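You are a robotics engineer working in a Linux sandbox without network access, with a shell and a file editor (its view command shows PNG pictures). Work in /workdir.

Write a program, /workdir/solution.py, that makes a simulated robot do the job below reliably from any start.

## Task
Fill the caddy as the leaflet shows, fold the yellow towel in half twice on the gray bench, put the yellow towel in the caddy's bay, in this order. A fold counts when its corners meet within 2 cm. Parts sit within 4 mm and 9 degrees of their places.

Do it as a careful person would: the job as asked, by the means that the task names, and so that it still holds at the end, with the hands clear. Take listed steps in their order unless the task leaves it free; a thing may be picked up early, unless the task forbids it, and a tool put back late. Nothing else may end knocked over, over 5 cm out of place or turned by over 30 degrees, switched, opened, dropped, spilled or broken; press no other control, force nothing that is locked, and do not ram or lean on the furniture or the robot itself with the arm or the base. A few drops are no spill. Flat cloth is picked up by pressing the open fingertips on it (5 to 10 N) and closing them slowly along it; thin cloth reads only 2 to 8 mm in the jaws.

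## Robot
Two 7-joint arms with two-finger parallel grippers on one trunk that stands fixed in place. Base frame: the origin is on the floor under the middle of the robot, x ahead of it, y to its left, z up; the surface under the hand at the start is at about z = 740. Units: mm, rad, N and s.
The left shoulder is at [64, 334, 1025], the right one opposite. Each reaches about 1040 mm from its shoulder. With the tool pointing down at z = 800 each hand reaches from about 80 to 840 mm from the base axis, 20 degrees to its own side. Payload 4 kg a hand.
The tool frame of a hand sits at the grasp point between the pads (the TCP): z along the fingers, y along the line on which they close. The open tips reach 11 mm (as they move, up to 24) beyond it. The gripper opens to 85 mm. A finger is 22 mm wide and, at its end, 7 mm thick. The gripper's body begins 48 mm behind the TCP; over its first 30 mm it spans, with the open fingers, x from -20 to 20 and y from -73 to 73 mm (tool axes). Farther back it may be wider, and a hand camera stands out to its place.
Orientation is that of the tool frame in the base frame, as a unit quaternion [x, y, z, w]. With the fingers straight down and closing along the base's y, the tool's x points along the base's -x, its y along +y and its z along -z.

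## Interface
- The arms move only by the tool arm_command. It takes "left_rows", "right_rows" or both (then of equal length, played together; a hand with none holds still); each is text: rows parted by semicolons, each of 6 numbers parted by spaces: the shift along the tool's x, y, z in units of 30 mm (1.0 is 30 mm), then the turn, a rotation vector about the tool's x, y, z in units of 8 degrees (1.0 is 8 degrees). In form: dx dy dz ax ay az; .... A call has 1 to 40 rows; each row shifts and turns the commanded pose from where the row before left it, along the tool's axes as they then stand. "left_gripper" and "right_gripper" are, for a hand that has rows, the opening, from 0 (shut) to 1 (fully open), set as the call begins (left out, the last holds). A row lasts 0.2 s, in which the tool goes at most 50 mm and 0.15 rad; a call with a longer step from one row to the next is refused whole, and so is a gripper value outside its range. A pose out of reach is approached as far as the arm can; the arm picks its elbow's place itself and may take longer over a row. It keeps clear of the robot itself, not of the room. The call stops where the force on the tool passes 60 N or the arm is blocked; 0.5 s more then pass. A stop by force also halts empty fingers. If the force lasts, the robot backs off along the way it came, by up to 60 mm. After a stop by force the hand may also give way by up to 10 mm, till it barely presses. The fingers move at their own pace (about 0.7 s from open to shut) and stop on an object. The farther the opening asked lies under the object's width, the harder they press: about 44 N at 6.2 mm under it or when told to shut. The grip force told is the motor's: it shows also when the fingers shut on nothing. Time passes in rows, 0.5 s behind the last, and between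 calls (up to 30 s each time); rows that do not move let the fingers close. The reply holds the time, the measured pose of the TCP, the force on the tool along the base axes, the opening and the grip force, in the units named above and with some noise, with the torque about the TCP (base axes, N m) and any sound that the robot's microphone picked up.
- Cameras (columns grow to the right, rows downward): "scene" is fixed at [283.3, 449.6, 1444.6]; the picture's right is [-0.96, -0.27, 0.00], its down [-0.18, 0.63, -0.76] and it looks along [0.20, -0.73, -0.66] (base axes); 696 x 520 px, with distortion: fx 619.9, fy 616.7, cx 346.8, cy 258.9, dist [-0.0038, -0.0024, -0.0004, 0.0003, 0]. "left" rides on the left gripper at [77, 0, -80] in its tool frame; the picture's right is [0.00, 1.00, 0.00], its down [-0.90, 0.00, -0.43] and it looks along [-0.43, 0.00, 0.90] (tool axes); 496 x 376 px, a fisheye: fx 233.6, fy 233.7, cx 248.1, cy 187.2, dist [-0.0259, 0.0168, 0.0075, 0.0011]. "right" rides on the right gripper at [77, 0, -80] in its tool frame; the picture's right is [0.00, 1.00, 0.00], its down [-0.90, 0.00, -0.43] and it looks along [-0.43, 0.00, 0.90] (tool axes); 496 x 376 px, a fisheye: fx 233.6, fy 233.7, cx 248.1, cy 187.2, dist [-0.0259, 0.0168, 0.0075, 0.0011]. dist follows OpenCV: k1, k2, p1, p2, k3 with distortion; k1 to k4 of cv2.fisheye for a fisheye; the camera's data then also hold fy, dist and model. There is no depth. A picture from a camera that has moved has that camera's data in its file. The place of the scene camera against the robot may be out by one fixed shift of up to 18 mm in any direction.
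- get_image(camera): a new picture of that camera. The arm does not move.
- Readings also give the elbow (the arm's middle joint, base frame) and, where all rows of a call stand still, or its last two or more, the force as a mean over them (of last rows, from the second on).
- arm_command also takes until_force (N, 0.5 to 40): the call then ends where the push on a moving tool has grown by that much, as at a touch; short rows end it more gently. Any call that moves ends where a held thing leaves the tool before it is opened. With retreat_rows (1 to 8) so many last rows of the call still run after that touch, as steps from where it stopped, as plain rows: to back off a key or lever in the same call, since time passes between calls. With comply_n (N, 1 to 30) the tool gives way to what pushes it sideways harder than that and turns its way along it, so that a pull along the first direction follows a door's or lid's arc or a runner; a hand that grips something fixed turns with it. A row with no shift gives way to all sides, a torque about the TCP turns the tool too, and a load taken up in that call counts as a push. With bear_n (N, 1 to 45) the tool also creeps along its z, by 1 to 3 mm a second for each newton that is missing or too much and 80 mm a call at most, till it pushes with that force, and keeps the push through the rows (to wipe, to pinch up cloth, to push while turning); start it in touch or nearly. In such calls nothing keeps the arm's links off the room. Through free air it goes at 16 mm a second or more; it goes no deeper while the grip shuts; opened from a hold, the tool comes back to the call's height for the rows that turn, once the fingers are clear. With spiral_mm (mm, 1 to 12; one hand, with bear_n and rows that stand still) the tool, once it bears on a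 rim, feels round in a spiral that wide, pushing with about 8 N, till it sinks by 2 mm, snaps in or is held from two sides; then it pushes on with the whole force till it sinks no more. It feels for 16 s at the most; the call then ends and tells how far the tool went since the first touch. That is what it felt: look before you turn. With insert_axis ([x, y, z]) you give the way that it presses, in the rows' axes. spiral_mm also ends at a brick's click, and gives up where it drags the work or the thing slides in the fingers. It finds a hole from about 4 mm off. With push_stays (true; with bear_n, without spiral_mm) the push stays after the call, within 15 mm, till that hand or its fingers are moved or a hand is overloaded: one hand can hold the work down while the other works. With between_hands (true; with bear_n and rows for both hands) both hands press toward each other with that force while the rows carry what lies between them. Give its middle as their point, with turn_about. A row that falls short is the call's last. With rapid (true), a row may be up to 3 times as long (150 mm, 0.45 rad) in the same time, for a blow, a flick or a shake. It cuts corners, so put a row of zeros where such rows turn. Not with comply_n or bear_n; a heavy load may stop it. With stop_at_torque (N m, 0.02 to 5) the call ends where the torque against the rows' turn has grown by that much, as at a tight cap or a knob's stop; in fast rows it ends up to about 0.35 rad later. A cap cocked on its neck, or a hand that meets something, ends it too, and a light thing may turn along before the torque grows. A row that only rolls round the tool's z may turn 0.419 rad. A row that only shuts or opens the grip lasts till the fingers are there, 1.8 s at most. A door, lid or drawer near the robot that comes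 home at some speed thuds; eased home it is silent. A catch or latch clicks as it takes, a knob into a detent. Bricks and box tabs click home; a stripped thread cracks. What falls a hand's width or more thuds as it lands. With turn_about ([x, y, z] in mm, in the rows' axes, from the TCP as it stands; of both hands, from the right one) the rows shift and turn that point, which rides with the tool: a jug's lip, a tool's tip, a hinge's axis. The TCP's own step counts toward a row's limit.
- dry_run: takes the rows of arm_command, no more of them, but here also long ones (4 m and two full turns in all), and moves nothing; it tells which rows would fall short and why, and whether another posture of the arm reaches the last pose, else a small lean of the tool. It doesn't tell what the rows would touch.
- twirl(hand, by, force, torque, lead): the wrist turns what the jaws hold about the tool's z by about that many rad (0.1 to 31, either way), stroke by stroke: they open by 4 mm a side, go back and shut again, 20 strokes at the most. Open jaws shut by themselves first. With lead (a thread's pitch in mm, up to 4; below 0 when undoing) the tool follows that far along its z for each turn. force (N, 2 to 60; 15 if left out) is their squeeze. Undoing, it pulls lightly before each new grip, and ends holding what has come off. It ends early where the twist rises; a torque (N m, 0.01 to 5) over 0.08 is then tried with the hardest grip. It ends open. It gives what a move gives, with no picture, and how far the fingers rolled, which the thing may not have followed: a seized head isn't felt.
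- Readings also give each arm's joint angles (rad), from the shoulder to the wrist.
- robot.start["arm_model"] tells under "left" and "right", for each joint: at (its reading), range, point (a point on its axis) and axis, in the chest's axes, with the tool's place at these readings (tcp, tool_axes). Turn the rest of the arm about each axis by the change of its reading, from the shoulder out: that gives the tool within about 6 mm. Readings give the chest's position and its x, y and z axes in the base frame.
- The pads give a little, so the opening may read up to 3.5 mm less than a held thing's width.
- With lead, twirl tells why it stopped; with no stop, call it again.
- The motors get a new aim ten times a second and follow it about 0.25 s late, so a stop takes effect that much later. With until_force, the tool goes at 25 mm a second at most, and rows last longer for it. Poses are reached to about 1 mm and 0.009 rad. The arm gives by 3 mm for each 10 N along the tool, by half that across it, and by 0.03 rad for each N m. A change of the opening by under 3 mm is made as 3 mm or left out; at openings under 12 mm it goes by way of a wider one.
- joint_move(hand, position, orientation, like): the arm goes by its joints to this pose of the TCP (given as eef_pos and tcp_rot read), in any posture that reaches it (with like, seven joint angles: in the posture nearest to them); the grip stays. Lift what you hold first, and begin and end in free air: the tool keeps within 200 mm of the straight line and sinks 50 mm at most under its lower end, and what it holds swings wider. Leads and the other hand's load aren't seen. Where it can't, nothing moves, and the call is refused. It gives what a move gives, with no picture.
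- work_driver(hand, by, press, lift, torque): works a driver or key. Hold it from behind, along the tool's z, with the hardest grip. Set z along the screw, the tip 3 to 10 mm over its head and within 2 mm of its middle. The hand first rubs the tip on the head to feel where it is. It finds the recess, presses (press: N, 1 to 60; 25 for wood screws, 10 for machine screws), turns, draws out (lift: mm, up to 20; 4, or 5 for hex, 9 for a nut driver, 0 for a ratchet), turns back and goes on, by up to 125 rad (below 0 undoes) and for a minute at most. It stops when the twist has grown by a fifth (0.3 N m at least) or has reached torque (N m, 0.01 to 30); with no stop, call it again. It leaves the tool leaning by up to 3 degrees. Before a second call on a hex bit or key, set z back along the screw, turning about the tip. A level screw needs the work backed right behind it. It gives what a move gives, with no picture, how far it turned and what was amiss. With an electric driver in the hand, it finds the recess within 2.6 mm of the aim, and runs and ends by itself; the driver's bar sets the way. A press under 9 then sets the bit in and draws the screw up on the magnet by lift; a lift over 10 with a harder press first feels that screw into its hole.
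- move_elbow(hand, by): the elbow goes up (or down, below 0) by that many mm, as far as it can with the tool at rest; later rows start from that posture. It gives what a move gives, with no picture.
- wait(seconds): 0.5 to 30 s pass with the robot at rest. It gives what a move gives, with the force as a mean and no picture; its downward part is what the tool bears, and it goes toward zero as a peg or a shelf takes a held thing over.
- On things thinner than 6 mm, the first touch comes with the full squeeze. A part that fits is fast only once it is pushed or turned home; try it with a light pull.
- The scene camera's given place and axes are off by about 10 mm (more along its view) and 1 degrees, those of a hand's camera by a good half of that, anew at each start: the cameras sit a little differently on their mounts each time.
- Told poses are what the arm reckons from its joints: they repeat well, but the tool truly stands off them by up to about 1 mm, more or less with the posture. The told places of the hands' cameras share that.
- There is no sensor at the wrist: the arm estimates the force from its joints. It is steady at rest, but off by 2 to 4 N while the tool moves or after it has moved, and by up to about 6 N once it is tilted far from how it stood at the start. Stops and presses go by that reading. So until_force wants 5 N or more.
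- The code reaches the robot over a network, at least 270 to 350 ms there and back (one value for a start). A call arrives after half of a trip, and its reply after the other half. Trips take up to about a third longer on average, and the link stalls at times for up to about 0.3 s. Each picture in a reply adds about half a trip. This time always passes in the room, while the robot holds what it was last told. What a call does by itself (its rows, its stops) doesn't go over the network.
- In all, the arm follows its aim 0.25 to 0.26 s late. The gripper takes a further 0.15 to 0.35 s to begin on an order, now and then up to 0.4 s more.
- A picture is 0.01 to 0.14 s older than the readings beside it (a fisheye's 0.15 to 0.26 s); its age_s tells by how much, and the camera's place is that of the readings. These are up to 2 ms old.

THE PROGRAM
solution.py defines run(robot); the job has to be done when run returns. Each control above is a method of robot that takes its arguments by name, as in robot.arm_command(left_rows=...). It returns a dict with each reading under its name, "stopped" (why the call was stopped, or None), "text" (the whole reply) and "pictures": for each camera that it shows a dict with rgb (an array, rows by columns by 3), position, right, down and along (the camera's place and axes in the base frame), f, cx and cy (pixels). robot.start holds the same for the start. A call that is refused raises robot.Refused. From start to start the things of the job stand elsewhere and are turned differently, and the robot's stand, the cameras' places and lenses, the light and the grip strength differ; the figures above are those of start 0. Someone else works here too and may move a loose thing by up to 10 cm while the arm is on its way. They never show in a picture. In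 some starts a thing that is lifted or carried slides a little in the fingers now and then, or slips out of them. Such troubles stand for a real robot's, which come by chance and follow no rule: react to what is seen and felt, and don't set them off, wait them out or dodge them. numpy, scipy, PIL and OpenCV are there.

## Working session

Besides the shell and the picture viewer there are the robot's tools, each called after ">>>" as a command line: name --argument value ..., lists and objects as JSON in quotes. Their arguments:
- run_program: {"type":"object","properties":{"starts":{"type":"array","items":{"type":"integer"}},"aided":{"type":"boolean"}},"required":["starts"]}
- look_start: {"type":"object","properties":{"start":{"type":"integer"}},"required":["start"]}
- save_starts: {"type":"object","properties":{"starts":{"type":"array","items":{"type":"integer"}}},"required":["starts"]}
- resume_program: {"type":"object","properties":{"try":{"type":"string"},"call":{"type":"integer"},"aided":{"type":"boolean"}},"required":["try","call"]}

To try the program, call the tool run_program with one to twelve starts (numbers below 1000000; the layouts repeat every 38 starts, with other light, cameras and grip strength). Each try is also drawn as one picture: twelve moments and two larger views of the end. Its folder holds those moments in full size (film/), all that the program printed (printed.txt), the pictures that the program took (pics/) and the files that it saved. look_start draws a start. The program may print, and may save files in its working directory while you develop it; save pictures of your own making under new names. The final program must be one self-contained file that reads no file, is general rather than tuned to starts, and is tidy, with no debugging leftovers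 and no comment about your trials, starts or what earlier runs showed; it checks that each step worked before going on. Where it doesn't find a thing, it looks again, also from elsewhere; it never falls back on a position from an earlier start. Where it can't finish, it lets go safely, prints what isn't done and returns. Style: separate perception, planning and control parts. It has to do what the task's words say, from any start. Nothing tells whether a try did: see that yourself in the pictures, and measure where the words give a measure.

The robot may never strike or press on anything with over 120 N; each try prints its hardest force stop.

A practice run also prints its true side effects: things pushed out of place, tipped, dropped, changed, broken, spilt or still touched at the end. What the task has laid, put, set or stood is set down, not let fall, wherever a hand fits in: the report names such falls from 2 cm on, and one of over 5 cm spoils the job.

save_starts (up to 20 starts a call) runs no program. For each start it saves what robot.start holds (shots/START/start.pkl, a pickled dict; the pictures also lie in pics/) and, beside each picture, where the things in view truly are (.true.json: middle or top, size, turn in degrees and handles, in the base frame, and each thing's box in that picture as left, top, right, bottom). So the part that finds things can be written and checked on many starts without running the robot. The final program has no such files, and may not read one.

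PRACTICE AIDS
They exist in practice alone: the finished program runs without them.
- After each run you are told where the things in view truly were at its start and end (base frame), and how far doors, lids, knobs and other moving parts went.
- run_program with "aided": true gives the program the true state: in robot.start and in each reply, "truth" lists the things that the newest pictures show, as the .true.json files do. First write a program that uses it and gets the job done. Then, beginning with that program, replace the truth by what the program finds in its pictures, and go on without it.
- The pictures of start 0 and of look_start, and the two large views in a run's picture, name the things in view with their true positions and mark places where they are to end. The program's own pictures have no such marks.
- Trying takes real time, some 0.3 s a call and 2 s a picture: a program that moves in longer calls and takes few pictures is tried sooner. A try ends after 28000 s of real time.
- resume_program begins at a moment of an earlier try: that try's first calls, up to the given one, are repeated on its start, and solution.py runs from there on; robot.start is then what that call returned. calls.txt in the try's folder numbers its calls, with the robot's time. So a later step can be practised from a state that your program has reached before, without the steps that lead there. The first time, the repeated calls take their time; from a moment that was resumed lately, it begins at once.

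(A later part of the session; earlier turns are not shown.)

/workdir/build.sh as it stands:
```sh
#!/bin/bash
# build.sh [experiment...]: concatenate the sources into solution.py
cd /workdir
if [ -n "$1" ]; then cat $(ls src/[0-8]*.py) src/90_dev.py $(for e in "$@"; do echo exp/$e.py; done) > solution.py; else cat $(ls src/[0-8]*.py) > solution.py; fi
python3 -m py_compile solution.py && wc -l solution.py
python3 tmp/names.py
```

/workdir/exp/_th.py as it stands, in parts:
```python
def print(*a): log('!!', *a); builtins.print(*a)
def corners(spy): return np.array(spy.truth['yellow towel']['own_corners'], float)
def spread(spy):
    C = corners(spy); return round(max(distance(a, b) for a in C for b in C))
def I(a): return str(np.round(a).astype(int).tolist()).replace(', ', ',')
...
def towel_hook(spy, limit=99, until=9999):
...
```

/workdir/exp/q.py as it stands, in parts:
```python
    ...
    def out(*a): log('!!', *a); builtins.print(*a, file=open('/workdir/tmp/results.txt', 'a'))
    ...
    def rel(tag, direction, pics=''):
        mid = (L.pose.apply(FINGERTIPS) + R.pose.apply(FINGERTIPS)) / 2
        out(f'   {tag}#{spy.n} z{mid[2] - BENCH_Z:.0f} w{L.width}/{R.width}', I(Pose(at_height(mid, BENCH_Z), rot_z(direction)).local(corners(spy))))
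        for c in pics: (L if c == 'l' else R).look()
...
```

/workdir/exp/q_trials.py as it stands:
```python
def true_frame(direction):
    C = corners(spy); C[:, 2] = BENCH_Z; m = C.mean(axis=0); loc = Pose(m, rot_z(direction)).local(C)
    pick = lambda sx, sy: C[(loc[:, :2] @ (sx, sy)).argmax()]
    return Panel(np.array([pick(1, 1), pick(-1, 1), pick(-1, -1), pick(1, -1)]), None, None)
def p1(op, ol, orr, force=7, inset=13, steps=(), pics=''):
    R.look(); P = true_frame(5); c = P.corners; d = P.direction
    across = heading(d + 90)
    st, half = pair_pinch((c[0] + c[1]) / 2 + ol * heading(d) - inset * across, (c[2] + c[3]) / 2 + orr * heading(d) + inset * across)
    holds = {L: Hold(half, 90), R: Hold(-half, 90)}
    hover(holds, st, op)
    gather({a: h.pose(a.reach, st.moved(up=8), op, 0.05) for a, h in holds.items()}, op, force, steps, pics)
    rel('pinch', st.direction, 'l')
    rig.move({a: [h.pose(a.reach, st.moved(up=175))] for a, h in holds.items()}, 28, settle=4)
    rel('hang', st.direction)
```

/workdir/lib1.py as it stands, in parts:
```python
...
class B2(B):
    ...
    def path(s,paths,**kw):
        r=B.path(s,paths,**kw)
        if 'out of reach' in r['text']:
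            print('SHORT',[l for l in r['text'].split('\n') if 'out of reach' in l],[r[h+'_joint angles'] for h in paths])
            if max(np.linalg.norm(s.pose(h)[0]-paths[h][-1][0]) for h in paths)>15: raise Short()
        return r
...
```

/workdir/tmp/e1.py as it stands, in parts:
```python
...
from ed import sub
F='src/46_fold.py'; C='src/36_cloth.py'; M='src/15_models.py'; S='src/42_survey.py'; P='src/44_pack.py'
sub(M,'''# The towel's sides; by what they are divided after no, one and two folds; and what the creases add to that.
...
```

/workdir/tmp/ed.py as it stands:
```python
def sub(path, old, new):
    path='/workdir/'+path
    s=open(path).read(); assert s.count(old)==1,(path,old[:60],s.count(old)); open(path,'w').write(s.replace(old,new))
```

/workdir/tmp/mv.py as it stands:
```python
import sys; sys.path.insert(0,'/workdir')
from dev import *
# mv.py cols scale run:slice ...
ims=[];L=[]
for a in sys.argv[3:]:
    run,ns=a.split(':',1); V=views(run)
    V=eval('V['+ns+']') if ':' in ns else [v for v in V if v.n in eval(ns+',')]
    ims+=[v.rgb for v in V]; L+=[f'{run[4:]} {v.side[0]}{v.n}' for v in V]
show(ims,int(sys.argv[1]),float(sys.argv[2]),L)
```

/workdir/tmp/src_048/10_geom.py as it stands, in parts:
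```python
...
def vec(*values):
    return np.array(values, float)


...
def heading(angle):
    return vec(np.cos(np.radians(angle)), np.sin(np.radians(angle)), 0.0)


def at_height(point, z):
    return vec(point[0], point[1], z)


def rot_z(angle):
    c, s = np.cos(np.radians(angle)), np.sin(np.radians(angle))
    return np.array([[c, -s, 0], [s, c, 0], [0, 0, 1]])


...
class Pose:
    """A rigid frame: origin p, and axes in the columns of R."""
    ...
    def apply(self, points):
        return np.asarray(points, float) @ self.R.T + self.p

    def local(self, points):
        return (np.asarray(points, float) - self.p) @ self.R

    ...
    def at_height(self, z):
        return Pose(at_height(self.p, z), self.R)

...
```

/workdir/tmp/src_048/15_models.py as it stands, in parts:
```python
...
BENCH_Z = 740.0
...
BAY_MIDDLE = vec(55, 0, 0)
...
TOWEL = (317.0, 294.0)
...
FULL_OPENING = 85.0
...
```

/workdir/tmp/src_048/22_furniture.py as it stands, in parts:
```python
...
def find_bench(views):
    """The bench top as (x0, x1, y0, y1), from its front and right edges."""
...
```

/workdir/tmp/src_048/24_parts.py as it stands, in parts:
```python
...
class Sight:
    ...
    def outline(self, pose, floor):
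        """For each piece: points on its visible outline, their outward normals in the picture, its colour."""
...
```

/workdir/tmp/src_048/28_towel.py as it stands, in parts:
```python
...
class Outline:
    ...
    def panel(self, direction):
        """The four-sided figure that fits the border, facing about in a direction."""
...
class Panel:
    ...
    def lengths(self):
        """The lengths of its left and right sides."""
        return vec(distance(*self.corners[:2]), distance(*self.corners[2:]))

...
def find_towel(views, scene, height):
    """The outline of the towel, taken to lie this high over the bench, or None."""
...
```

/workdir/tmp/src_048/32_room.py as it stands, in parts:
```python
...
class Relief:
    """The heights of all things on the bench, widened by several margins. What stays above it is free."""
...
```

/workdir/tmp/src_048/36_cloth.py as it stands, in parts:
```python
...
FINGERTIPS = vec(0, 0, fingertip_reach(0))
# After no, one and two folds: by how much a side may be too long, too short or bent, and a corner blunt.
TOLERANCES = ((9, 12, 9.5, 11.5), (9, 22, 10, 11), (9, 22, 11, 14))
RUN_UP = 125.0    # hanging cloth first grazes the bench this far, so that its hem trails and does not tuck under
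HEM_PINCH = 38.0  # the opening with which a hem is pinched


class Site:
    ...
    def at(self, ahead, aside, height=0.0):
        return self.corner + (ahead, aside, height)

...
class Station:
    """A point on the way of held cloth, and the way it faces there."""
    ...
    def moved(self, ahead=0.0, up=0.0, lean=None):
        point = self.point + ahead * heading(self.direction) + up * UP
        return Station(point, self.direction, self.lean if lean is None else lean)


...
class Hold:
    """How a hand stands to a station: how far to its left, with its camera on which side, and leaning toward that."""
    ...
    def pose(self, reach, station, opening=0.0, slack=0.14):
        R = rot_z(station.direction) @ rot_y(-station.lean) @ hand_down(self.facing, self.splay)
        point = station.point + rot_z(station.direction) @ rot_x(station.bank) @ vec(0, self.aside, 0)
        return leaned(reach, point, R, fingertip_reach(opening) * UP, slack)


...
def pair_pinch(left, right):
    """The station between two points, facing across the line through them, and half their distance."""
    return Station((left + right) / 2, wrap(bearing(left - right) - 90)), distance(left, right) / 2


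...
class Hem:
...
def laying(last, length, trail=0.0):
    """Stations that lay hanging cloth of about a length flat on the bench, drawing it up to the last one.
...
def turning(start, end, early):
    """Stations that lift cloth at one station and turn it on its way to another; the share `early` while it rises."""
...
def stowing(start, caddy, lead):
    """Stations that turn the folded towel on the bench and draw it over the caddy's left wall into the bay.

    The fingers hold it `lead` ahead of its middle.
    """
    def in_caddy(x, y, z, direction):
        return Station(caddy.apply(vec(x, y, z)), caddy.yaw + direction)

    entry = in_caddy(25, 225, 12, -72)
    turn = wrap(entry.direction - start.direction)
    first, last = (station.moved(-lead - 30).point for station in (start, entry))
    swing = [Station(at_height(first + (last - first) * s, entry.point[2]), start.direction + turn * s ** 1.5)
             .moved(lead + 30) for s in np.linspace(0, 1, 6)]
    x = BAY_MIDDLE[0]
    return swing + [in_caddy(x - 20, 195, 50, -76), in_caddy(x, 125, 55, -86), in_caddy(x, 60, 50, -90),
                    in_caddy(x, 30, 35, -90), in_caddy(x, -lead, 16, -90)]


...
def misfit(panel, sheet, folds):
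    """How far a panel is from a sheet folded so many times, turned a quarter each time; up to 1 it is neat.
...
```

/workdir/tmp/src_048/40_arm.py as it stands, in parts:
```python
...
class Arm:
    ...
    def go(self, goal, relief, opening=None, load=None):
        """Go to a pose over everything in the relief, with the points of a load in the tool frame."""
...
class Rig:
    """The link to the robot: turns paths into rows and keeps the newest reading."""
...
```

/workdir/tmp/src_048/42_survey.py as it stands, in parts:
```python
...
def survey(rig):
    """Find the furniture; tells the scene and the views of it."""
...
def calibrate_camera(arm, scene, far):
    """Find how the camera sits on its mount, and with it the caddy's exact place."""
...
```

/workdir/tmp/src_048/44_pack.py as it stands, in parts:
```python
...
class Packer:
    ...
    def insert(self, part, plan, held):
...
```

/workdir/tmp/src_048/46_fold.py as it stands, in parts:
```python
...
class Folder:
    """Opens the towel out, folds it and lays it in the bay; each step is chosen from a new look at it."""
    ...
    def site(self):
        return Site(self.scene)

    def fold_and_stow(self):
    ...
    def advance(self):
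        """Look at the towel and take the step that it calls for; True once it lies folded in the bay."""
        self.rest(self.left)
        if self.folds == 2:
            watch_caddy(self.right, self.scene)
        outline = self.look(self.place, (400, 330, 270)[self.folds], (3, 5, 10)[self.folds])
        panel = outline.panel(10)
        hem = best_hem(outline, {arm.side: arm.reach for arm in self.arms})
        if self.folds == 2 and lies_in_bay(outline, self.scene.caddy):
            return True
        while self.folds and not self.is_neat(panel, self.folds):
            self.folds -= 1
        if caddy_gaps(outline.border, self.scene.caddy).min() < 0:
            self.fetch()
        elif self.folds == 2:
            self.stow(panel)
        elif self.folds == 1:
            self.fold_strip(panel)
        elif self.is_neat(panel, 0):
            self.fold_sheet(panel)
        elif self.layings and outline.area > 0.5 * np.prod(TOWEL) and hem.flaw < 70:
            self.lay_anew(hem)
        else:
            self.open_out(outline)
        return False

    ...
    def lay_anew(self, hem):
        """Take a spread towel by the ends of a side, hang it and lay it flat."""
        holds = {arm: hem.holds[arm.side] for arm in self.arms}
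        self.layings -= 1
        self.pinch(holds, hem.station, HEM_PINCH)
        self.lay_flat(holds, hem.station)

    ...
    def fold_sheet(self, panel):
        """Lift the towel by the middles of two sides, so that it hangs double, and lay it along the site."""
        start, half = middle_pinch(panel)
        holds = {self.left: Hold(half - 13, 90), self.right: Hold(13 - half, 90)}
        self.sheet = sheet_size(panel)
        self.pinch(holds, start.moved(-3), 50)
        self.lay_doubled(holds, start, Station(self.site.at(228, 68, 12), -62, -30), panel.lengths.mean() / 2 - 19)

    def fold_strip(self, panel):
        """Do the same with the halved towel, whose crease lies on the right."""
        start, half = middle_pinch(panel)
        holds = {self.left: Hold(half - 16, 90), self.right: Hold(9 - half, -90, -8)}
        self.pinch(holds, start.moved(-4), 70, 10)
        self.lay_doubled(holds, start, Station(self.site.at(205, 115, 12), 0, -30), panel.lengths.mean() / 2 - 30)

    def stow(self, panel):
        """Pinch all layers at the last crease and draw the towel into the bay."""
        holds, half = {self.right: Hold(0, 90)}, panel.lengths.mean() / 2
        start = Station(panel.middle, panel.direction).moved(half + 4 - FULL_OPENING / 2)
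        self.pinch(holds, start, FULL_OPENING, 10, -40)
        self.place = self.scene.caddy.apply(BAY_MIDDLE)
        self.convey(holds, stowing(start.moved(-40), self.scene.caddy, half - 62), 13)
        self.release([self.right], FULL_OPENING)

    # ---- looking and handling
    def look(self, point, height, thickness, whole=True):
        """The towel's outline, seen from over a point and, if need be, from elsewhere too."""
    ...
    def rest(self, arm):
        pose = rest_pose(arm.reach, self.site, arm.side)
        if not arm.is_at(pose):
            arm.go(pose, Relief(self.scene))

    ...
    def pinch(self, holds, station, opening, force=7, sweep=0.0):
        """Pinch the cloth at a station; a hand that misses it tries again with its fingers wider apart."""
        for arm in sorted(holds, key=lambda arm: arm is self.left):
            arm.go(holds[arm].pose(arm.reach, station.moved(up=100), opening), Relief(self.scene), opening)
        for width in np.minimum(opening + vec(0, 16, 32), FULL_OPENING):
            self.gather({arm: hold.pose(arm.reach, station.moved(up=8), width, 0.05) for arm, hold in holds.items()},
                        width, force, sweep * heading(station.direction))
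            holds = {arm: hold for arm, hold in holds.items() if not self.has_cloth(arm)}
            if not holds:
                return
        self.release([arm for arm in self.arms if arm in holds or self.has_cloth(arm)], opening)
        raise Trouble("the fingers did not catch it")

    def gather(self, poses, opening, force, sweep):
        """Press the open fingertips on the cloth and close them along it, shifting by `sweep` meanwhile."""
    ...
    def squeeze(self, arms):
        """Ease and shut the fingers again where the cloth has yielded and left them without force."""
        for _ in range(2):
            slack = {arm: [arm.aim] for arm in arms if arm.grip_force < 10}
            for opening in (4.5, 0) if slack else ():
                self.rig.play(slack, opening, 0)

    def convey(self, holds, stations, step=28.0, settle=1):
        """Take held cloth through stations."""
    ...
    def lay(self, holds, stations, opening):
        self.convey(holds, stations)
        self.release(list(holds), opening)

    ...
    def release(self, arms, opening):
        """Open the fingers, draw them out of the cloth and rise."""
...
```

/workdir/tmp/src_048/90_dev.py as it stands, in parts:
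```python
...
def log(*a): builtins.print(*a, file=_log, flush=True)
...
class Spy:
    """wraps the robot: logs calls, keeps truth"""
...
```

>>> resume_program --try "048_start20" --call 87 --aided true

```text
start 20: the program ran to its end; ended at 222 s after 7 calls; force stops 0; side effects: tk towel is still touched; picture: runs/050_start20/film.png
truly, at the start (base frame, mm): green caddy middle [454.0, -315.0, 755.0], turned -78.0 degrees; bamboo rib middle [493.0, -580.0, 776.0], turned -90.0 degrees; blue rib middle [536.0, -580.0, 776.0], turned -90.0 degrees; red rib middle [450.0, -580.0, 776.0], turned -90.0 degrees; slip jar middle [343.0, -708.0, 765.0], turned -147.0 degrees; texture roller middle [453.0, -701.0, 750.0], turned 0.0 degrees; round stamp middle [603.0, -609.0, 766.0], turned 127.0 degrees; square stamp middle [457.0, -757.0, 766.0], turned 46.0 degrees; slip brush middle [260.0, -540.0, 819.0], turned -90.0 degrees; yellow towel middle [486.0, -85.0, 759.0], its own corners [[446.0, -88.0, 741.0], [412.0, -11.0, 768.0], [545.0, -75.0, 741.0], [538.0, -183.0, 741.0]], 22% lying open; gray bench top [585.0, -270.0, 740.0], turned -90.0 degrees; caddy's bay top [507.0, -304.0, 746.0], turned -78.0 degrees; drying board middle [395.0, -580.0, 754.0], turned -90.0 degrees; throwing kit leaflet middle [781.0, -279.0, 873.0], turned -86.0 degrees
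truly, at the end (base frame, mm): green caddy middle [454.0, -315.0, 755.0], turned -78.0 degrees; bamboo rib middle [493.0, -580.0, 776.0], turned -90.0 degrees; blue rib middle [536.0, -580.0, 776.0], turned -90.0 degrees; red rib middle [450.0, -580.0, 776.0], turned -90.0 degrees; texture roller middle [453.0, -701.0, 750.0], turned 0.0 degrees; round stamp middle [603.0, -609.0, 766.0], turned 127.0 degrees; yellow towel middle [503.0, 74.0, 844.0], its own corners [[496.0, 217.0, 768.0], [546.0, -65.0, 792.0], [526.0, -72.0, 769.0], [481.0, 222.0, 766.0]], 10% lying open; gray bench top [585.0, -270.0, 740.0], turned -90.0 degrees; caddy's bay top [507.0, -304.0, 746.0], turned -78.0 degrees; throwing kit leaflet middle [781.0, -279.0, 873.0], turned -86.0 degrees
```

>>> resume_program --try "048_start20" --call 87 --aided true

```text
start 20: the program ran to its end; ended at 223 s after 7 calls; force stops 0; side effects: tk towel is still touched; picture: runs/051_start20/film.png
truly, at the start (base frame, mm): green caddy middle [454.0, -315.0, 755.0], turned -78.0 degrees; bamboo rib middle [493.0, -580.0, 776.0], turned -90.0 degrees; blue rib middle [536.0, -580.0, 776.0], turned -90.0 degrees; red rib middle [450.0, -580.0, 776.0], turned -90.0 degrees; slip jar middle [343.0, -708.0, 765.0], turned -147.0 degrees; texture roller middle [453.0, -701.0, 750.0], turned 0.0 degrees; round stamp middle [603.0, -609.0, 766.0], turned 127.0 degrees; square stamp middle [457.0, -757.0, 766.0], turned 46.0 degrees; slip brush middle [260.0, -540.0, 819.0], turned -90.0 degrees; yellow towel middle [486.0, -85.0, 759.0], its own corners [[446.0, -88.0, 741.0], [412.0, -11.0, 768.0], [545.0, -75.0, 741.0], [538.0, -183.0, 741.0]], 22% lying open;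 gray bench top [585.0, -270.0, 740.0], turned -90.0 degrees; caddy's bay top [507.0, -304.0, 746.0], turned -78.0 degrees; drying board middle [395.0, -580.0, 754.0], turned -90.0 degrees; throwing kit leaflet middle [781.0, -279.0, 873.0], turned -86.0 degrees
truly, at the end (base frame, mm): green caddy middle [454.0, -315.0, 755.0], turned -78.0 degrees; bamboo rib middle [493.0, -580.0, 776.0], turned -90.0 degrees; blue rib middle [536.0, -580.0, 776.0], turned -90.0 degrees; red rib middle [450.0, -580.0, 776.0], turned -90.0 degrees; texture roller middle [453.0, -701.0, 750.0], turned 0.0 degrees; round stamp middle [603.0, -609.0, 766.0], turned 127.0 degrees; yellow towel middle [493.0, 135.0, 791.0], its own corners [[451.0, 259.0, 783.0], [642.0, 65.0, 741.0], [359.0, 31.0, 741.0], [476.0, 241.0, 771.0]], 50% lying open; gray bench top [585.0, -270.0, 740.0], turned -90.0 degrees; caddy's bay top [507.0, -304.0, 746.0], turned -78.0 degrees; throwing kit leaflet middle [781.0, -279.0, 873.0], turned -86.0 degrees
```

>>> resume_program --try "048_start20" --call 87 --aided true

```text
start 20: the program ran to its end; ended at 223 s after 7 calls; force stops 0; side effects: none; picture: runs/052_start20/film.png
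truly, at the start (base frame, mm): green caddy middle [454.0, -315.0, 755.0], turned -78.0 degrees; bamboo rib middle [493.0, -580.0, 776.0], turned -90.0 degrees; blue rib middle [536.0, -580.0, 776.0], turned -90.0 degrees; red rib middle [450.0, -580.0, 776.0], turned -90.0 degrees; slip jar middle [343.0, -708.0, 765.0], turned -147.0 degrees; texture roller middle [453.0, -701.0, 750.0], turned 0.0 degrees; round stamp middle [603.0, -609.0, 766.0], turned 127.0 degrees; square stamp middle [457.0, -757.0, 766.0], turned 46.0 degrees; slip brush middle [260.0, -540.0, 819.0], turned -90.0 degrees; yellow towel middle [486.0, -85.0, 759.0], its own corners [[446.0, -88.0, 741.0], [412.0, -11.0, 768.0], [545.0, -75.0, 741.0], [538.0, -183.0, 741.0]], 22% lying open; gray bench top [585.0, -270.0, 740.0], turned -90.0 degrees; caddy's bay top [507.0, -304.0, 746.0], turned -78.0 degrees; drying board middle [395.0, -580.0, 754.0], turned -90.0 degrees; throwing kit leaflet middle [781.0, -279.0, 873.0], turned -86.0 degrees
truly, at the end (base frame, mm): green caddy middle [454.0, -315.0, 755.0], turned -78.0 degrees; bamboo rib middle [493.0, -580.0, 776.0], turned -90.0 degrees; blue rib middle [536.0, -580.0, 776.0], turned -90.0 degrees; red rib middle [450.0, -580.0, 776.0], turned -90.0 degrees; texture roller middle [453.0, -701.0, 750.0], turned 0.0 degrees; round stamp middle [603.0, -609.0, 766.0], turned 127.0 degrees; yellow towel middle [498.0, 74.0, 741.0], its own corners [[642.0, 231.0, 743.0], [664.0, -57.0, 741.0], [357.0, -85.0, 741.0], [333.0, 211.0, 741.0]], 98% lying open; gray bench top [585.0, -270.0, 740.0], turned -90.0 degrees; caddy's bay top [507.0, -304.0, 746.0], turned -78.0 degrees; throwing kit leaflet middle [781.0, -279.0, 873.0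], turned -86.0 degrees
```

```bash
cd /workdir; cat tmp/results.txt
```

```text
== 049_start20 p1(38, 0, 3)
   pinch#5 z2 w2.4/2.8 [[140,146,3],[140,-147,1],[-144,-148,1],[-140,151,1]]
   hang#7 z172 w2.4/2.8 [[12,146,30],[12,-144,28],[4,-149,29],[-2,148,28]]
   t17 r55
== 050_start20 p1(38, 6, 8)
   pinch#5 z2 w2.8/2.4 [[138,144,3],[130,-149,1],[-132,-155,1],[-144,143,1]]
   hang#7 z172 w2.8/2.4 [[10,141,28],[30,-145,52],[7,-150,28],[-9,147,26]]
   t17 r55
== 051_start20 p1(30, 0, 3)
   pinch#5 z1 w2.8/0.8 [[143,149,3],[146,-145,1],[-139,-151,1],[-143,147,1]]
   hang#7 z172 w2.8/0.4 [[-30,188,43],[143,-23,1],[-142,-33,1],[-7,167,31]]
   t17 r50
== 052_start20 p1(30, 6, 8)
   pinch#5 z1 w0.0/1.2 [[150,144,3],[147,-147,1],[-158,-150,1],[-158,149,1]]
   hang#7 z171 w0.0/0.0 [[151,143,3],[150,-146,1],[-159,-149,1],[-159,148,1]]
   t17 r54
```

```bash
cd /workdir && python3 - <<'E'
import sys; sys.path.insert(0,'tmp')
from ed import sub
sub('src/46_fold.py', "self.pinch(holds, start.moved(-3), 50)", "self.pinch(holds, start, 42)")
E
cat >> exp/q_trials.py <<'E'
def f1():
    o = F.look(F.place, 400, 3); F.fold_sheet(o.panel(10)); rel('fold1', -62)
    F.rest(L); o = F.look(F.place, 330, 5); P = o.panel(10); out('   strip', f'#{spy.n}', I(P.middle), round(P.direction), P.lengths, P.widths, I(Pose(P.middle, rot_z(P.direction)).local(corners(spy))))
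def p2(op, ol=0, orr=0, inset=16, force=10, steps=(), pics='', lay=True, look=True):
    F.folds = 1; F.place = F.site.at(200, 130)
    o = find_towel([R.look()], F.scene, 5); P = o.panel(20); c = P.corners; d = P.direction
    across = heading(d + 90)
    st, half = pair_pinch((c[0] + c[1]) / 2 + ol * heading(d) - inset * across, (c[2] + c[3]) / 2 + orr * heading(d) + 9 * across)
    holds = {L: Hold(half, 90, -max(inset - 16, 0) / 4), R: Hold(-half, -90, -8)}
    for arm in (R, L): arm.go(holds[arm].pose(arm.reach, st.moved(up=50), op), Relief(F.scene), op)
    rel('before', st.direction)
    gather({a: h.pose(a.reach, st.moved(up=8), op, 0.05) for a, h in holds.items()}, op, force, steps, pics)
    F.squeeze([L, R])
    rel('pinch', st.direction, 'l')
    length = P.lengths.mean() / 2 - (19 if op < 55 else 36)
    last = Station(F.site.at(205, 115, 12), 0, -30); stations = laying(last, length, 25)
    F.convey(holds, turning(st, stations[0], 0) + stations[:6]); rel('hang', 0, 'l')
    if lay:
        F.convey(holds, stations[6:]); F.release([L, R], 16); rel('released', 0, 'l'); out('   spread', spread(spy))
E
cat > tmp/queue.txt <<'E'
f1(); p2(42, inset=26)
E
./build.sh _th q
```

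```text
2866 solution.py
TWICE run
```

>>> resume_program --try "048_start20" --call 87 --aided true

```text
start 20: the program ran to its end; ended at 279 s after 30 calls; force stops 0; side effects: none; picture: runs/053_start20/film.png
truly, at the start (base frame, mm): green caddy middle [454.0, -315.0, 755.0], turned -78.0 degrees; bamboo rib middle [493.0, -580.0, 776.0], turned -90.0 degrees; blue rib middle [536.0, -580.0, 776.0], turned -90.0 degrees; red rib middle [450.0, -580.0, 776.0], turned -90.0 degrees; slip jar middle [343.0, -708.0, 765.0], turned -147.0 degrees; texture roller middle [453.0, -701.0, 750.0], turned 0.0 degrees; round stamp middle [603.0, -609.0, 766.0], turned 127.0 degrees; square stamp middle [457.0, -757.0, 766.0], turned 46.0 degrees; slip brush middle [260.0, -540.0, 819.0], turned -90.0 degrees; yellow towel middle [486.0, -85.0, 759.0], its own corners [[446.0, -88.0, 741.0], [412.0, -11.0, 768.0], [545.0, -75.0, 741.0], [538.0, -183.0, 741.0]], 22% lying open; gray bench top [585.0, -270.0, 740.0], turned -90.0 degrees; caddy's bay top [507.0, -304.0, 746.0], turned -78.0 degrees; drying board middle [395.0, -580.0, 754.0], turned -90.0 degrees; throwing kit leaflet middle [781.0, -279.0, 873.0], turned -86.0 degrees
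truly, at the end (base frame, mm): green caddy middle [454.0, -315.0, 755.0], turned -78.0 degrees; bamboo rib middle [493.0, -580.0, 776.0], turned -90.0 degrees; blue rib middle [536.0, -580.0, 776.0], turned -90.0 degrees; red rib middle [450.0, -580.0, 776.0], turned -90.0 degrees; slip jar middle [343.0, -708.0, 765.0], turned -147.0 degrees; texture roller middle [453.0, -701.0, 750.0], turned 0.0 degrees; round stamp middle [603.0, -609.0, 766.0], turned 127.0 degrees; square stamp middle [457.0, -757.0, 766.0], turned 46.0 degrees; slip brush middle [260.0, -540.0, 819.0], turned -90.0 degrees; yellow towel middle [424.0, 58.0, 744.0], its own corners [[353.0, 132.0, 743.0], [352.0, 130.0, 746.0], [351.0, 134.0, 747.0], [359.0, 131.0, 741.0]], 26% lying open; gray bench top [585.0, -270.0, 740.0], turned -90.0 degrees; caddy's bay top [507.0, -304.0, 746.0], turned -78.0 degrees; throwing kit leaflet middle [781.0, -279.0, 873.0], turned -86.0 degrees
```

```bash
cd /workdir; tail -9 tmp/results.txt; tail -32 runs/053*/calls.txt | tr '\n' ';'
```

```text
== 053_start20 f1(); p2(42, inset=26)
   fold1#14 z100 w16.4/16.4 [[-156,147,3],[-156,-145,2],[-158,-148,4],[-157,149,4]]
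   strip #17 [477,57,740] 28 [295.  294.6] [156.7 155.6] [[147,76,3],[-145,78,2],[-147,80,4],[149,78,4]]
   before#20 z47 w42.4/42.4 [[145,88,3],[-147,85,2],[-149,86,4],[147,89,4]]
   pinch#23 z3 w4.4/3.2 [[130,87,3],[-131,82,2],[-134,83,4],[130,88,5]]
   hang#25 z170 w4.0/3.2 [[-3,84,34],[-7,82,37],[-9,85,41],[2,81,36]]
   released#29 z100 w15.9/15.9 [[-150,87,3],[-151,85,6],[-152,89,7],[-144,86,1]]
   spread 10
   t74 r289
86 204.9 s arm_command;87 205.3 s get_image;88 206.9 s arm_command;89 207.2 s get_image;90 209.8 s arm_command;91 212.2 s arm_command;92 213.5 s arm_command;93 216.3 s arm_command;94 218.3 s arm_command;95 224.3 s arm_command;96 226.3 s arm_command;97 227.8 s arm_command;98 236.7 s arm_command;99 237.9 s arm_command;100 239.3 s arm_command;101 241.6 s arm_command;102 245.0 s arm_command;103 247.9 s arm_command;104 248.2 s get_image;105 248.8 s get_image;106 254.0 s arm_command;107 257.1 s arm_command;108 259.8 s arm_command;109 261.8 s arm_command;110 265.0 s arm_command;111 265.4 s get_image;112 271.2 s arm_command;113 271.5 s get_image;114 275.1 s arm_command;115 276.5 s arm_command;116 278.8 s arm_command;117 279.1 s get_image;
```

```bash
cd /workdir && python3 tmp/mv.py 3 1.0 053_start20:24,26,30
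```

```text
(no output)
```

View /workdir/tmp/m.png

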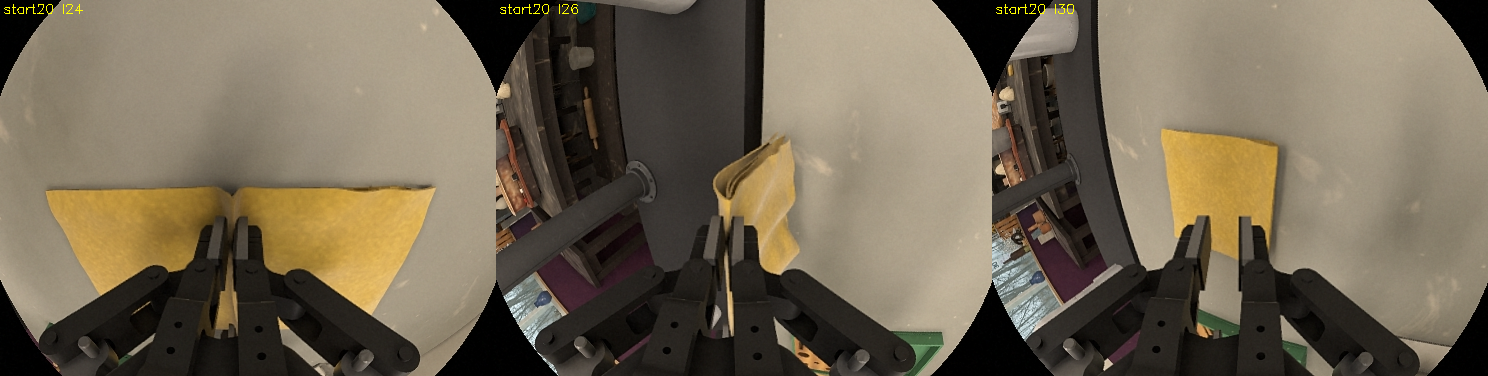

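```bash
cd /workdir && python3 - <<'E'
import sys; sys.path.insert(0,'tmp')
from ed import sub
f='src/46_fold.py'
sub(f, "self.pinch(holds, start, 42)", "self.pinch(holds, start, FOLD_PINCH)")
sub(f, """        holds = {self.left: Hold(half - 16, 90), self.right: Hold(9 - half, -90, -8)}
        self.pinch(holds, start.moved(-4), 70, 10)
        self.lay_doubled(holds, start, Station(self.site.at(205, 115, 12), 0, -30), panel.lengths.mean() / 2 - 30)
""", """        holds = {self.left: Hold(half - 26, 90, -2.5), self.right: Hold(9 - half, -90, -8)}
        self.pinch(holds, start, FOLD_PINCH, 10)
        self.lay_doubled(holds, start, Station(self.site.at(205, 115, 12), 0, -30), panel.lengths.mean() / 2 - 19)
""")
sub(f, """        start = Station(panel.middle, panel.direction).moved(half + 4 - FULL_OPENING / 2)
        self.pinch(holds, start, FULL_OPENING, 10, -40)
        self.place = self.scene.caddy.apply(BAY_MIDDLE)
        self.convey(holds, stowing(start.moved(-40), self.scene.caddy, half - 62), 13)
        self.release([self.right], FULL_OPENING)
""", """        start, sweep = Station(panel.middle, panel.direction).moved(half + 4 - STOW_PINCH / 2), 2 - STOW_PINCH / 2
        self.pinch(holds, start, STOW_PINCH, 10, sweep)
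        self.place = self.scene.caddy.apply(BAY_MIDDLE)
        self.convey(holds, stowing(start.moved(sweep), self.scene.caddy, half + 13 - STOW_PINCH), 13)
        self.release([self.right], 22)
""")
sub(f, "for width in np.minimum(opening + vec(0, 16, 32), FULL_OPENING):", "for width in np.maximum(opening, (0, 44, 78)):")
sub(f, """        elif self.layings and outline.area > 0.5 * np.prod(TOWEL) and hem.flaw < 70:
            self.lay_anew(hem)
""", """        elif self.layings > 0 and spread > 0.42 and hem.flaw < 70:
            self.layings -= 1 if spread > 0.6 else 2
            self.lay_anew(hem)
""")
sub(f, "        self.layings -= 1\n        self.pinch(holds, hem", "        self.pinch(holds, hem")
sub(f, "        panel = outline.panel(10)\n", "        panel, spread = outline.panel(10), outline.area / np.prod(TOWEL)\n")
f='src/36_cloth.py'
sub(f, "HEM_PINCH = 38.0  # the opening with which a hem is pinched\n", "# The openings with which the cloth is pinched: at a hem, along the line of a fold, and at a finished crease.\nHEM_PINCH, FOLD_PINCH, STOW_PINCH = 38.0, 42.0, 44.0\n")
sub(f, "RUN_UP = 125.0    #", "RUN_UP = 125.0  #")
sub(f, "TOLERANCES = ((9, 12, 9.5, 11.5), (9, 22, 10, 11), (9, 22, 11, 14))", "TOLERANCES = ((8, 10, 8, 10), (8, 12, 9, 10), (9, 18, 11, 14))")
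sub(f, """    def in_caddy(x, y, z, direction):
        return Station(caddy.apply(vec(x, y, z)), caddy.yaw + direction)
""", """    def in_caddy(x, y, z, direction, lean=0.0):
        return Station(caddy.apply(vec(x, y, z)), caddy.yaw + direction, lean)
""")
sub(f, "in_caddy(x, 30, 35, -90), in_caddy(x, -lead, 16, -90)]", "in_caddy(x, 30, 35, -90, -10), in_caddy(x, -lead, 18, -90, -30)]")
E
cat > exp/lab3.py <<'E'
def run(robot):
    global STOW_PINCH
    STOW_PINCH = {4: 44, 8: 62, 16: 44, 1: 62}.get(START % 38, STOW_PINCH)
    spy = Spy(robot); rig = Rig(spy)
    def rel(self, tag, direction, pic=False):
        mid = (self.left.pose.apply(FINGERTIPS) + self.right.pose.apply(FINGERTIPS)) / 2
        log(f'!!     {tag}#{spy.n} w{self.left.width}/{self.right.width}', I(Pose(at_height(mid, BENCH_Z), rot_z(direction)).local(corners(spy))))
        if pic: self.left.look()
    def lay_doubled(self, holds, start, last, length):
        stations = laying(last, length, 25)
        self.folds, self.layings = self.folds + 1, 0
        rel(self, 'pinched', start.direction, True)
        self.convey(holds, turning(start, stations[0], 0) + stations[:5]); rel(self, 'hang', last.direction)
        self.place = at_height(last.moved(-length / 2).point, BENCH_Z)
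        self.lay(holds, stations[6:], 16)
    Folder.lay_doubled = lay_doubled
    neat = Folder.is_neat
    Folder.is_neat = lambda self, panel, folds: neat(self, panel, folds) or (folds and misfit(panel, self.sheet, folds) < 1.6)
    towel_hook(spy, 30, 480)
    try:
        scene, views = survey(rig); folder = Folder(rig, scene)
        calibrate_camera(rig.right, scene, views); scene.bench = find_bench(views); log('> mount', rig.right.mount.round(2).tolist())
        folder.fold_and_stow(); print('DONE', spread(spy), I(scene.caddy.local(corners(spy))))
    except (Trouble, Enough) as t: print('FAILED', t)
E
grep -n "def spread" exp/_th.py; ./build.sh _th lab3; python3 tmp/mock.py 21,4,8,16,1,3
```

```text
3:def spread(spy):
2869 solution.py
TWICE run
21 [395.  68.] fetch 0.15/185/0 openR 0.06/77/4 openL 0.06/77/4 relayN 0.07/145/2 relayR 0.02/54/10 fold1 0.09/57/0 fold2 0.15/44/9 stow 0.08/110/4 end 0.70/544/0 
4 [280. -13.] fetch 0.16/194/0 openR 0.14/98/2 openL 0.14/98/2 relayN 0.06/145/2 relayR 0.15/63/2 fold1 0.18/112/0 fold2 0.32/41/8 stow 0.37/90/0 end 0.60/550/0 
8 [395. -70.] fetch 0.15/183/0 openR 0.08/101/2 openL 0.08/101/2 relayN 0.08/145/2 relayR 0.08/14/2 fold1 0.12/99/0 fold2 0.16/41/8 stow 0.26/101/0 end 0.46/550/0 
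  CLEAR relayR go 10 12 [440.  -25.6 862.7] [ 0.  0. -1.] [708.8 -25.6 862.7] [ 0.1  0.  -1. ]
16 [395. -49.] fetch 0.14/210/0 openR 0.09/95/2 openL 0.09/95/2 relayN 0.09/145/2 relayR 0.09/8/2 fold1 0.12/93/0 fold2 0.14/41/8 stow 0.25/108/0 end 0.64/550/0 
1 [280. -60.] fetch 0.14/168/0 openR 0.17/116/2 openL 0.17/116/2 relayN 0.10/145/2 relayR 0.16/60/2 fold1 0.14/124/0 fold2 0.26/41/8 stow 0.42/90/0 end 0.85/550/0 
3 [345.  83.] fetch 0.14/189/0 openR 0.04/65/2 openL 0.04/65/2 relayN 0.06/145/2 relayR 0.01/51/4 fold1 0.08/68/0 fold2 0.14/42/8 stow 0.08/105/0 end 0.87/547/0 [30, 139, 144, 34, 39, 35, 33, 33, 4]
```

>>> run_program --starts '[42,46,54,39]' --aided true

```text
start 42: the program ran to its end; ended at 500 s after 211 calls; force stops 0; side effects: none; picture: runs/054_start42/film.png
truly, at the start (base frame, mm): green caddy middle [421.0, -172.0, 755.0], turned -93.0 degrees; bamboo rib middle [493.0, -430.0, 776.0], turned -90.0 degrees; blue rib middle [536.0, -430.0, 776.0], turned -90.0 degrees; red rib middle [450.0, -430.0, 776.0], turned -90.0 degrees; slip jar middle [610.0, -544.0, 765.0], turned -40.0 degrees; texture roller middle [338.0, -433.0, 782.0], turned -72.0 degrees; round stamp middle [201.0, -505.0, 766.0], turned -175.0 degrees; square stamp middle [376.0, -558.0, 766.0], turned -91.0 degrees; slip brush middle [260.0, -390.0, 819.0], turned -90.0 degrees; yellow towel middle [418.0, 70.0, 758.0], its own corners [[377.0, 66.0, 741.0], [337.0, 136.0, 762.0], [471.0, 75.0, 741.0], [470.0, -30.0, 741.0]], 26% lying open; gray bench top [585.0, -120.0, 740.0], turned -90.0 degrees; caddy's bay top [476.0, -175.0, 746.0], turned -93.0 degrees; drying board middle [395.0, -430.0, 754.0], turned -90.0 degrees; throwing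 kit leaflet middle [769.0, -122.0, 873.0], turned -96.0 degrees
truly, at the end (base frame, mm): green caddy middle [421.0, -172.0, 755.0], turned -93.0 degrees; bamboo rib middle [493.0, -430.0, 776.0], turned -90.0 degrees; blue rib middle [536.0, -430.0, 776.0], turned -90.0 degrees; red rib middle [450.0, -430.0, 776.0], turned -90.0 degrees; slip jar middle [610.0, -544.0, 765.0], turned -40.0 degrees; texture roller middle [338.0, -433.0, 782.0], turned -72.0 degrees; round stamp middle [201.0, -505.0, 766.0], turned -175.0 degrees; square stamp middle [376.0, -558.0, 766.0], turned -91.0 degrees; slip brush middle [260.0, -390.0, 819.0], turned -90.0 degrees; yellow towel middle [559.0, 135.0, 744.0], its own corners [[386.0, 16.0, 741.0], [474.0, 263.0, 763.0], [657.0, 270.0, 744.0], [620.0, -6.0, 744.0]], 78% lying open; gray bench top [585.0, -120.0, 740.0], turned -90.0 degrees; caddy's bay top [476.0, -175.0, 746.0], turned -93.0 degrees; throwing kit leaflet middle [769.0, -122.0, 873.0], turned -96.0 degrees
towel: its lowest corner could not be caught
FAILED

start 46: the program ran to its end; ended at 308 s after 121 calls; force stops 0; side effects: none; picture: runs/054_start46/film.png
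truly, at the start (base frame, mm): green caddy middle [664.0, -323.0, 755.0], turned -96.0 degrees; bamboo rib middle [702.0, -582.0, 776.0], turned -95.0 degrees; blue rib middle [745.0, -586.0, 776.0], turned -95.0 degrees; red rib middle [659.0, -579.0, 776.0], turned -95.0 degrees; slip jar middle [617.0, -509.0, 774.0], turned -156.0 degrees; texture roller middle [545.0, -725.0, 773.0], turned 30.0 degrees; round stamp middle [440.0, -435.0, 766.0], turned -101.0 degrees; square stamp middle [445.0, -612.0, 775.0], turned -180.0 degrees; slip brush middle [473.0, -524.0, 819.0], turned -95.0 degrees; yellow towel middle [696.0, -34.0, 759.0], its own corners [[652.0, -42.0, 741.0], [618.0, 41.0, 757.0], [743.0, -54.0, 768.0], [746.0, -127.0, 741.0]], 24% lying open; gray bench top [785.0, -270.0, 740.0], turned -90.0 degrees; caddy's bay top [719.0, -329.0, 746.0], turned -96.0 degrees; drying board middle [604.0, -574.0, 754.0], turned -95.0 degrees
truly, at the end (base frame, mm): green caddy middle [664.0, -323.0, 755.0], turned -96.0 degrees; bamboo rib middle [702.0, -582.0, 776.0], turned -95.0 degrees; blue rib middle [745.0, -586.0, 776.0], turned -95.0 degrees; red rib middle [659.0, -579.0, 776.0], turned -95.0 degrees; slip jar middle [617.0, -509.0, 774.0], turned -156.0 degrees; texture roller middle [545.0, -725.0, 773.0], turned 30.0 degrees; round stamp middle [440.0, -435.0, 766.0], turned -101.0 degrees; square stamp middle [445.0, -612.0, 775.0], turned -180.0 degrees; slip brush middle [473.0, -524.0, 819.0], turned -95.0 degrees; yellow towel middle [724.0, -318.0, 753.0], its own corners [[811.0, -251.0, 747.0], [802.0, -272.0, 754.0], [804.0, -258.0, 750.0], [805.0, -261.0, 749.0]], 25% lying open; gray bench top [785.0, -270.0, 740.0],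 turned -90.0 degrees; caddy's bay top [719.0, -329.0, 746.0], turned -96.0 degrees; drying board middle [604.0, -574.0, 754.0], turned -95.0 degrees; throwing kit leaflet middle [956.0, -262.0, 873.0], turned -89.0 degrees
DONE 24 [[138,88,7],[131,66,14],[132,80,10],[133,77,9]]

start 54: the program ran to its end; ended at 317 s after 128 calls; force stops 0; side effects: none; picture: runs/054_start54/film.png
truly, at the start (base frame, mm): green caddy middle [627.0, -218.0, 755.0], turned -83.0 degrees; bamboo rib middle [698.0, -466.0, 776.0], turned -90.0 degrees; blue rib middle [741.0, -466.0, 776.0], turned -90.0 degrees; red rib middle [655.0, -466.0, 776.0], turned -90.0 degrees; slip jar middle [850.0, -591.0, 765.0], turned -60.0 degrees; texture roller middle [546.0, -535.0, 782.0], turned -48.0 degrees; round stamp middle [444.0, -508.0, 775.0], turned 81.0 degrees; square stamp middle [666.0, -398.0, 775.0], turned -87.0 degrees; slip brush middle [465.0, -426.0, 819.0], turned -90.0 degrees; yellow towel middle [647.0, 61.0, 759.0], its own corners [[602.0, 64.0, 741.0], [585.0, 146.0, 762.0], [693.0, 65.0, 741.0], [668.0, -32.0, 741.0]], 25% lying open; gray bench top [785.0, -170.0, 740.0], turned -90.0 degrees; caddy's bay top [682.0, -211.0, 746.0], turned -83.0 degrees; drying board middle [600.0, -466.0, 754.0], turned -90.0 degrees
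truly, at the end (base frame, mm): green caddy middle [627.0, -218.0, 755.0], turned -83.0 degrees; bamboo rib middle [698.0, -466.0, 776.0], turned -90.0 degrees; blue rib middle [741.0, -466.0, 776.0], turned -90.0 degrees; red rib middle [655.0, -466.0, 776.0], turned -90.0 degrees; slip jar middle [850.0, -591.0, 765.0], turned -60.0 degrees; texture roller middle [546.0, -535.0, 782.0], turned -48.0 degrees; round stamp middle [444.0, -508.0, 775.0], turned 81.0 degrees; square stamp middle [666.0, -398.0, 775.0], turned -87.0 degrees; slip brush middle [465.0, -426.0, 819.0], turned -90.0 degrees; yellow towel middle [676.0, -203.0, 751.0], its own corners [[763.0, -158.0, 747.0], [722.0, -118.0, 750.0], [744.0, -118.0, 747.0], [737.0, -118.0, 750.0]], 28% lying open; gray bench top [785.0, -170.0, 740.0], turned -90.0 degrees; caddy's bay top [682.0, -211.0, 746.0], turned -83.0 degrees; drying board middle [600.0, -466.0, 754.0], turned -90.0 degrees; throwing kit leaflet middle [954.0, -156.0, 873.0], turned -83.0 degrees
DONE 57 [[143,43,7],[107,87,10],[129,85,7],[122,86,10]]

start 39: the program ran to its end; ended at 602 s after 249 calls; force stops 0; side effects: none; picture: runs/054_start39/film.png
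truly, at the start (base frame, mm): green caddy middle [492.0, -258.0, 755.0], turned -80.0 degrees; bamboo rib middle [542.0, -529.0, 776.0], turned -90.0 degrees; blue rib middle [585.0, -530.0, 776.0], turned -90.0 degrees; red rib middle [499.0, -529.0, 776.0], turned -90.0 degrees; slip jar middle [365.0, -529.0, 774.0], turned -46.0 degrees; texture roller middle [540.0, -601.0, 782.0], turned -147.0 degrees; round stamp middle [713.0, -464.0, 766.0], turned 99.0 degrees; square stamp middle [288.0, -553.0, 775.0], turned -29.0 degrees; slip brush middle [309.0, -489.0, 819.0], turned -90.0 degrees; yellow towel middle [488.0, -94.0, 765.0], its own corners [[448.0, -93.0, 741.0], [436.0, -16.0, 771.0], [572.0, -89.0, 743.0], [498.0, -195.0, 747.0]], 23% lying open; gray bench top [635.0, -220.0, 740.0], turned -90.0 degrees; caddy's bay top [546.0, -248.0, 746.0], turned -80.0 degrees; drying board middle [444.0, -529.0, 754.0], turned -90.0 degrees
truly, at the end (base frame, mm): green caddy middle [492.0, -258.0, 755.0], turned -80.0 degrees; bamboo rib middle [542.0, -529.0, 776.0], turned -90.0 degrees; blue rib middle [585.0, -530.0, 776.0], turned -90.0 degrees; red rib middle [499.0, -529.0, 776.0], turned -90.0 degrees; slip jar middle [365.0, -529.0, 774.0], turned -46.0 degrees; texture roller middle [540.0, -601.0, 782.0], turned -147.0 degrees; round stamp middle [713.0, -464.0, 766.0], turned 99.0 degrees; square stamp middle [288.0, -553.0, 775.0], turned -29.0 degrees; slip brush middle [309.0, -489.0, 819.0], turned -90.0 degrees; yellow towel middle [542.0, 125.0, 745.0], its own corners [[638.0, -40.0, 764.0], [366.0, 24.0, 744.0], [458.0, 219.0, 749.0], [601.0, 262.0, 755.0]], 71% lying open; gray bench top [635.0, -220.0, 740.0], turned -90.0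 degrees; caddy's bay top [546.0, -248.0, 746.0], turned -80.0 degrees
FAILED
```

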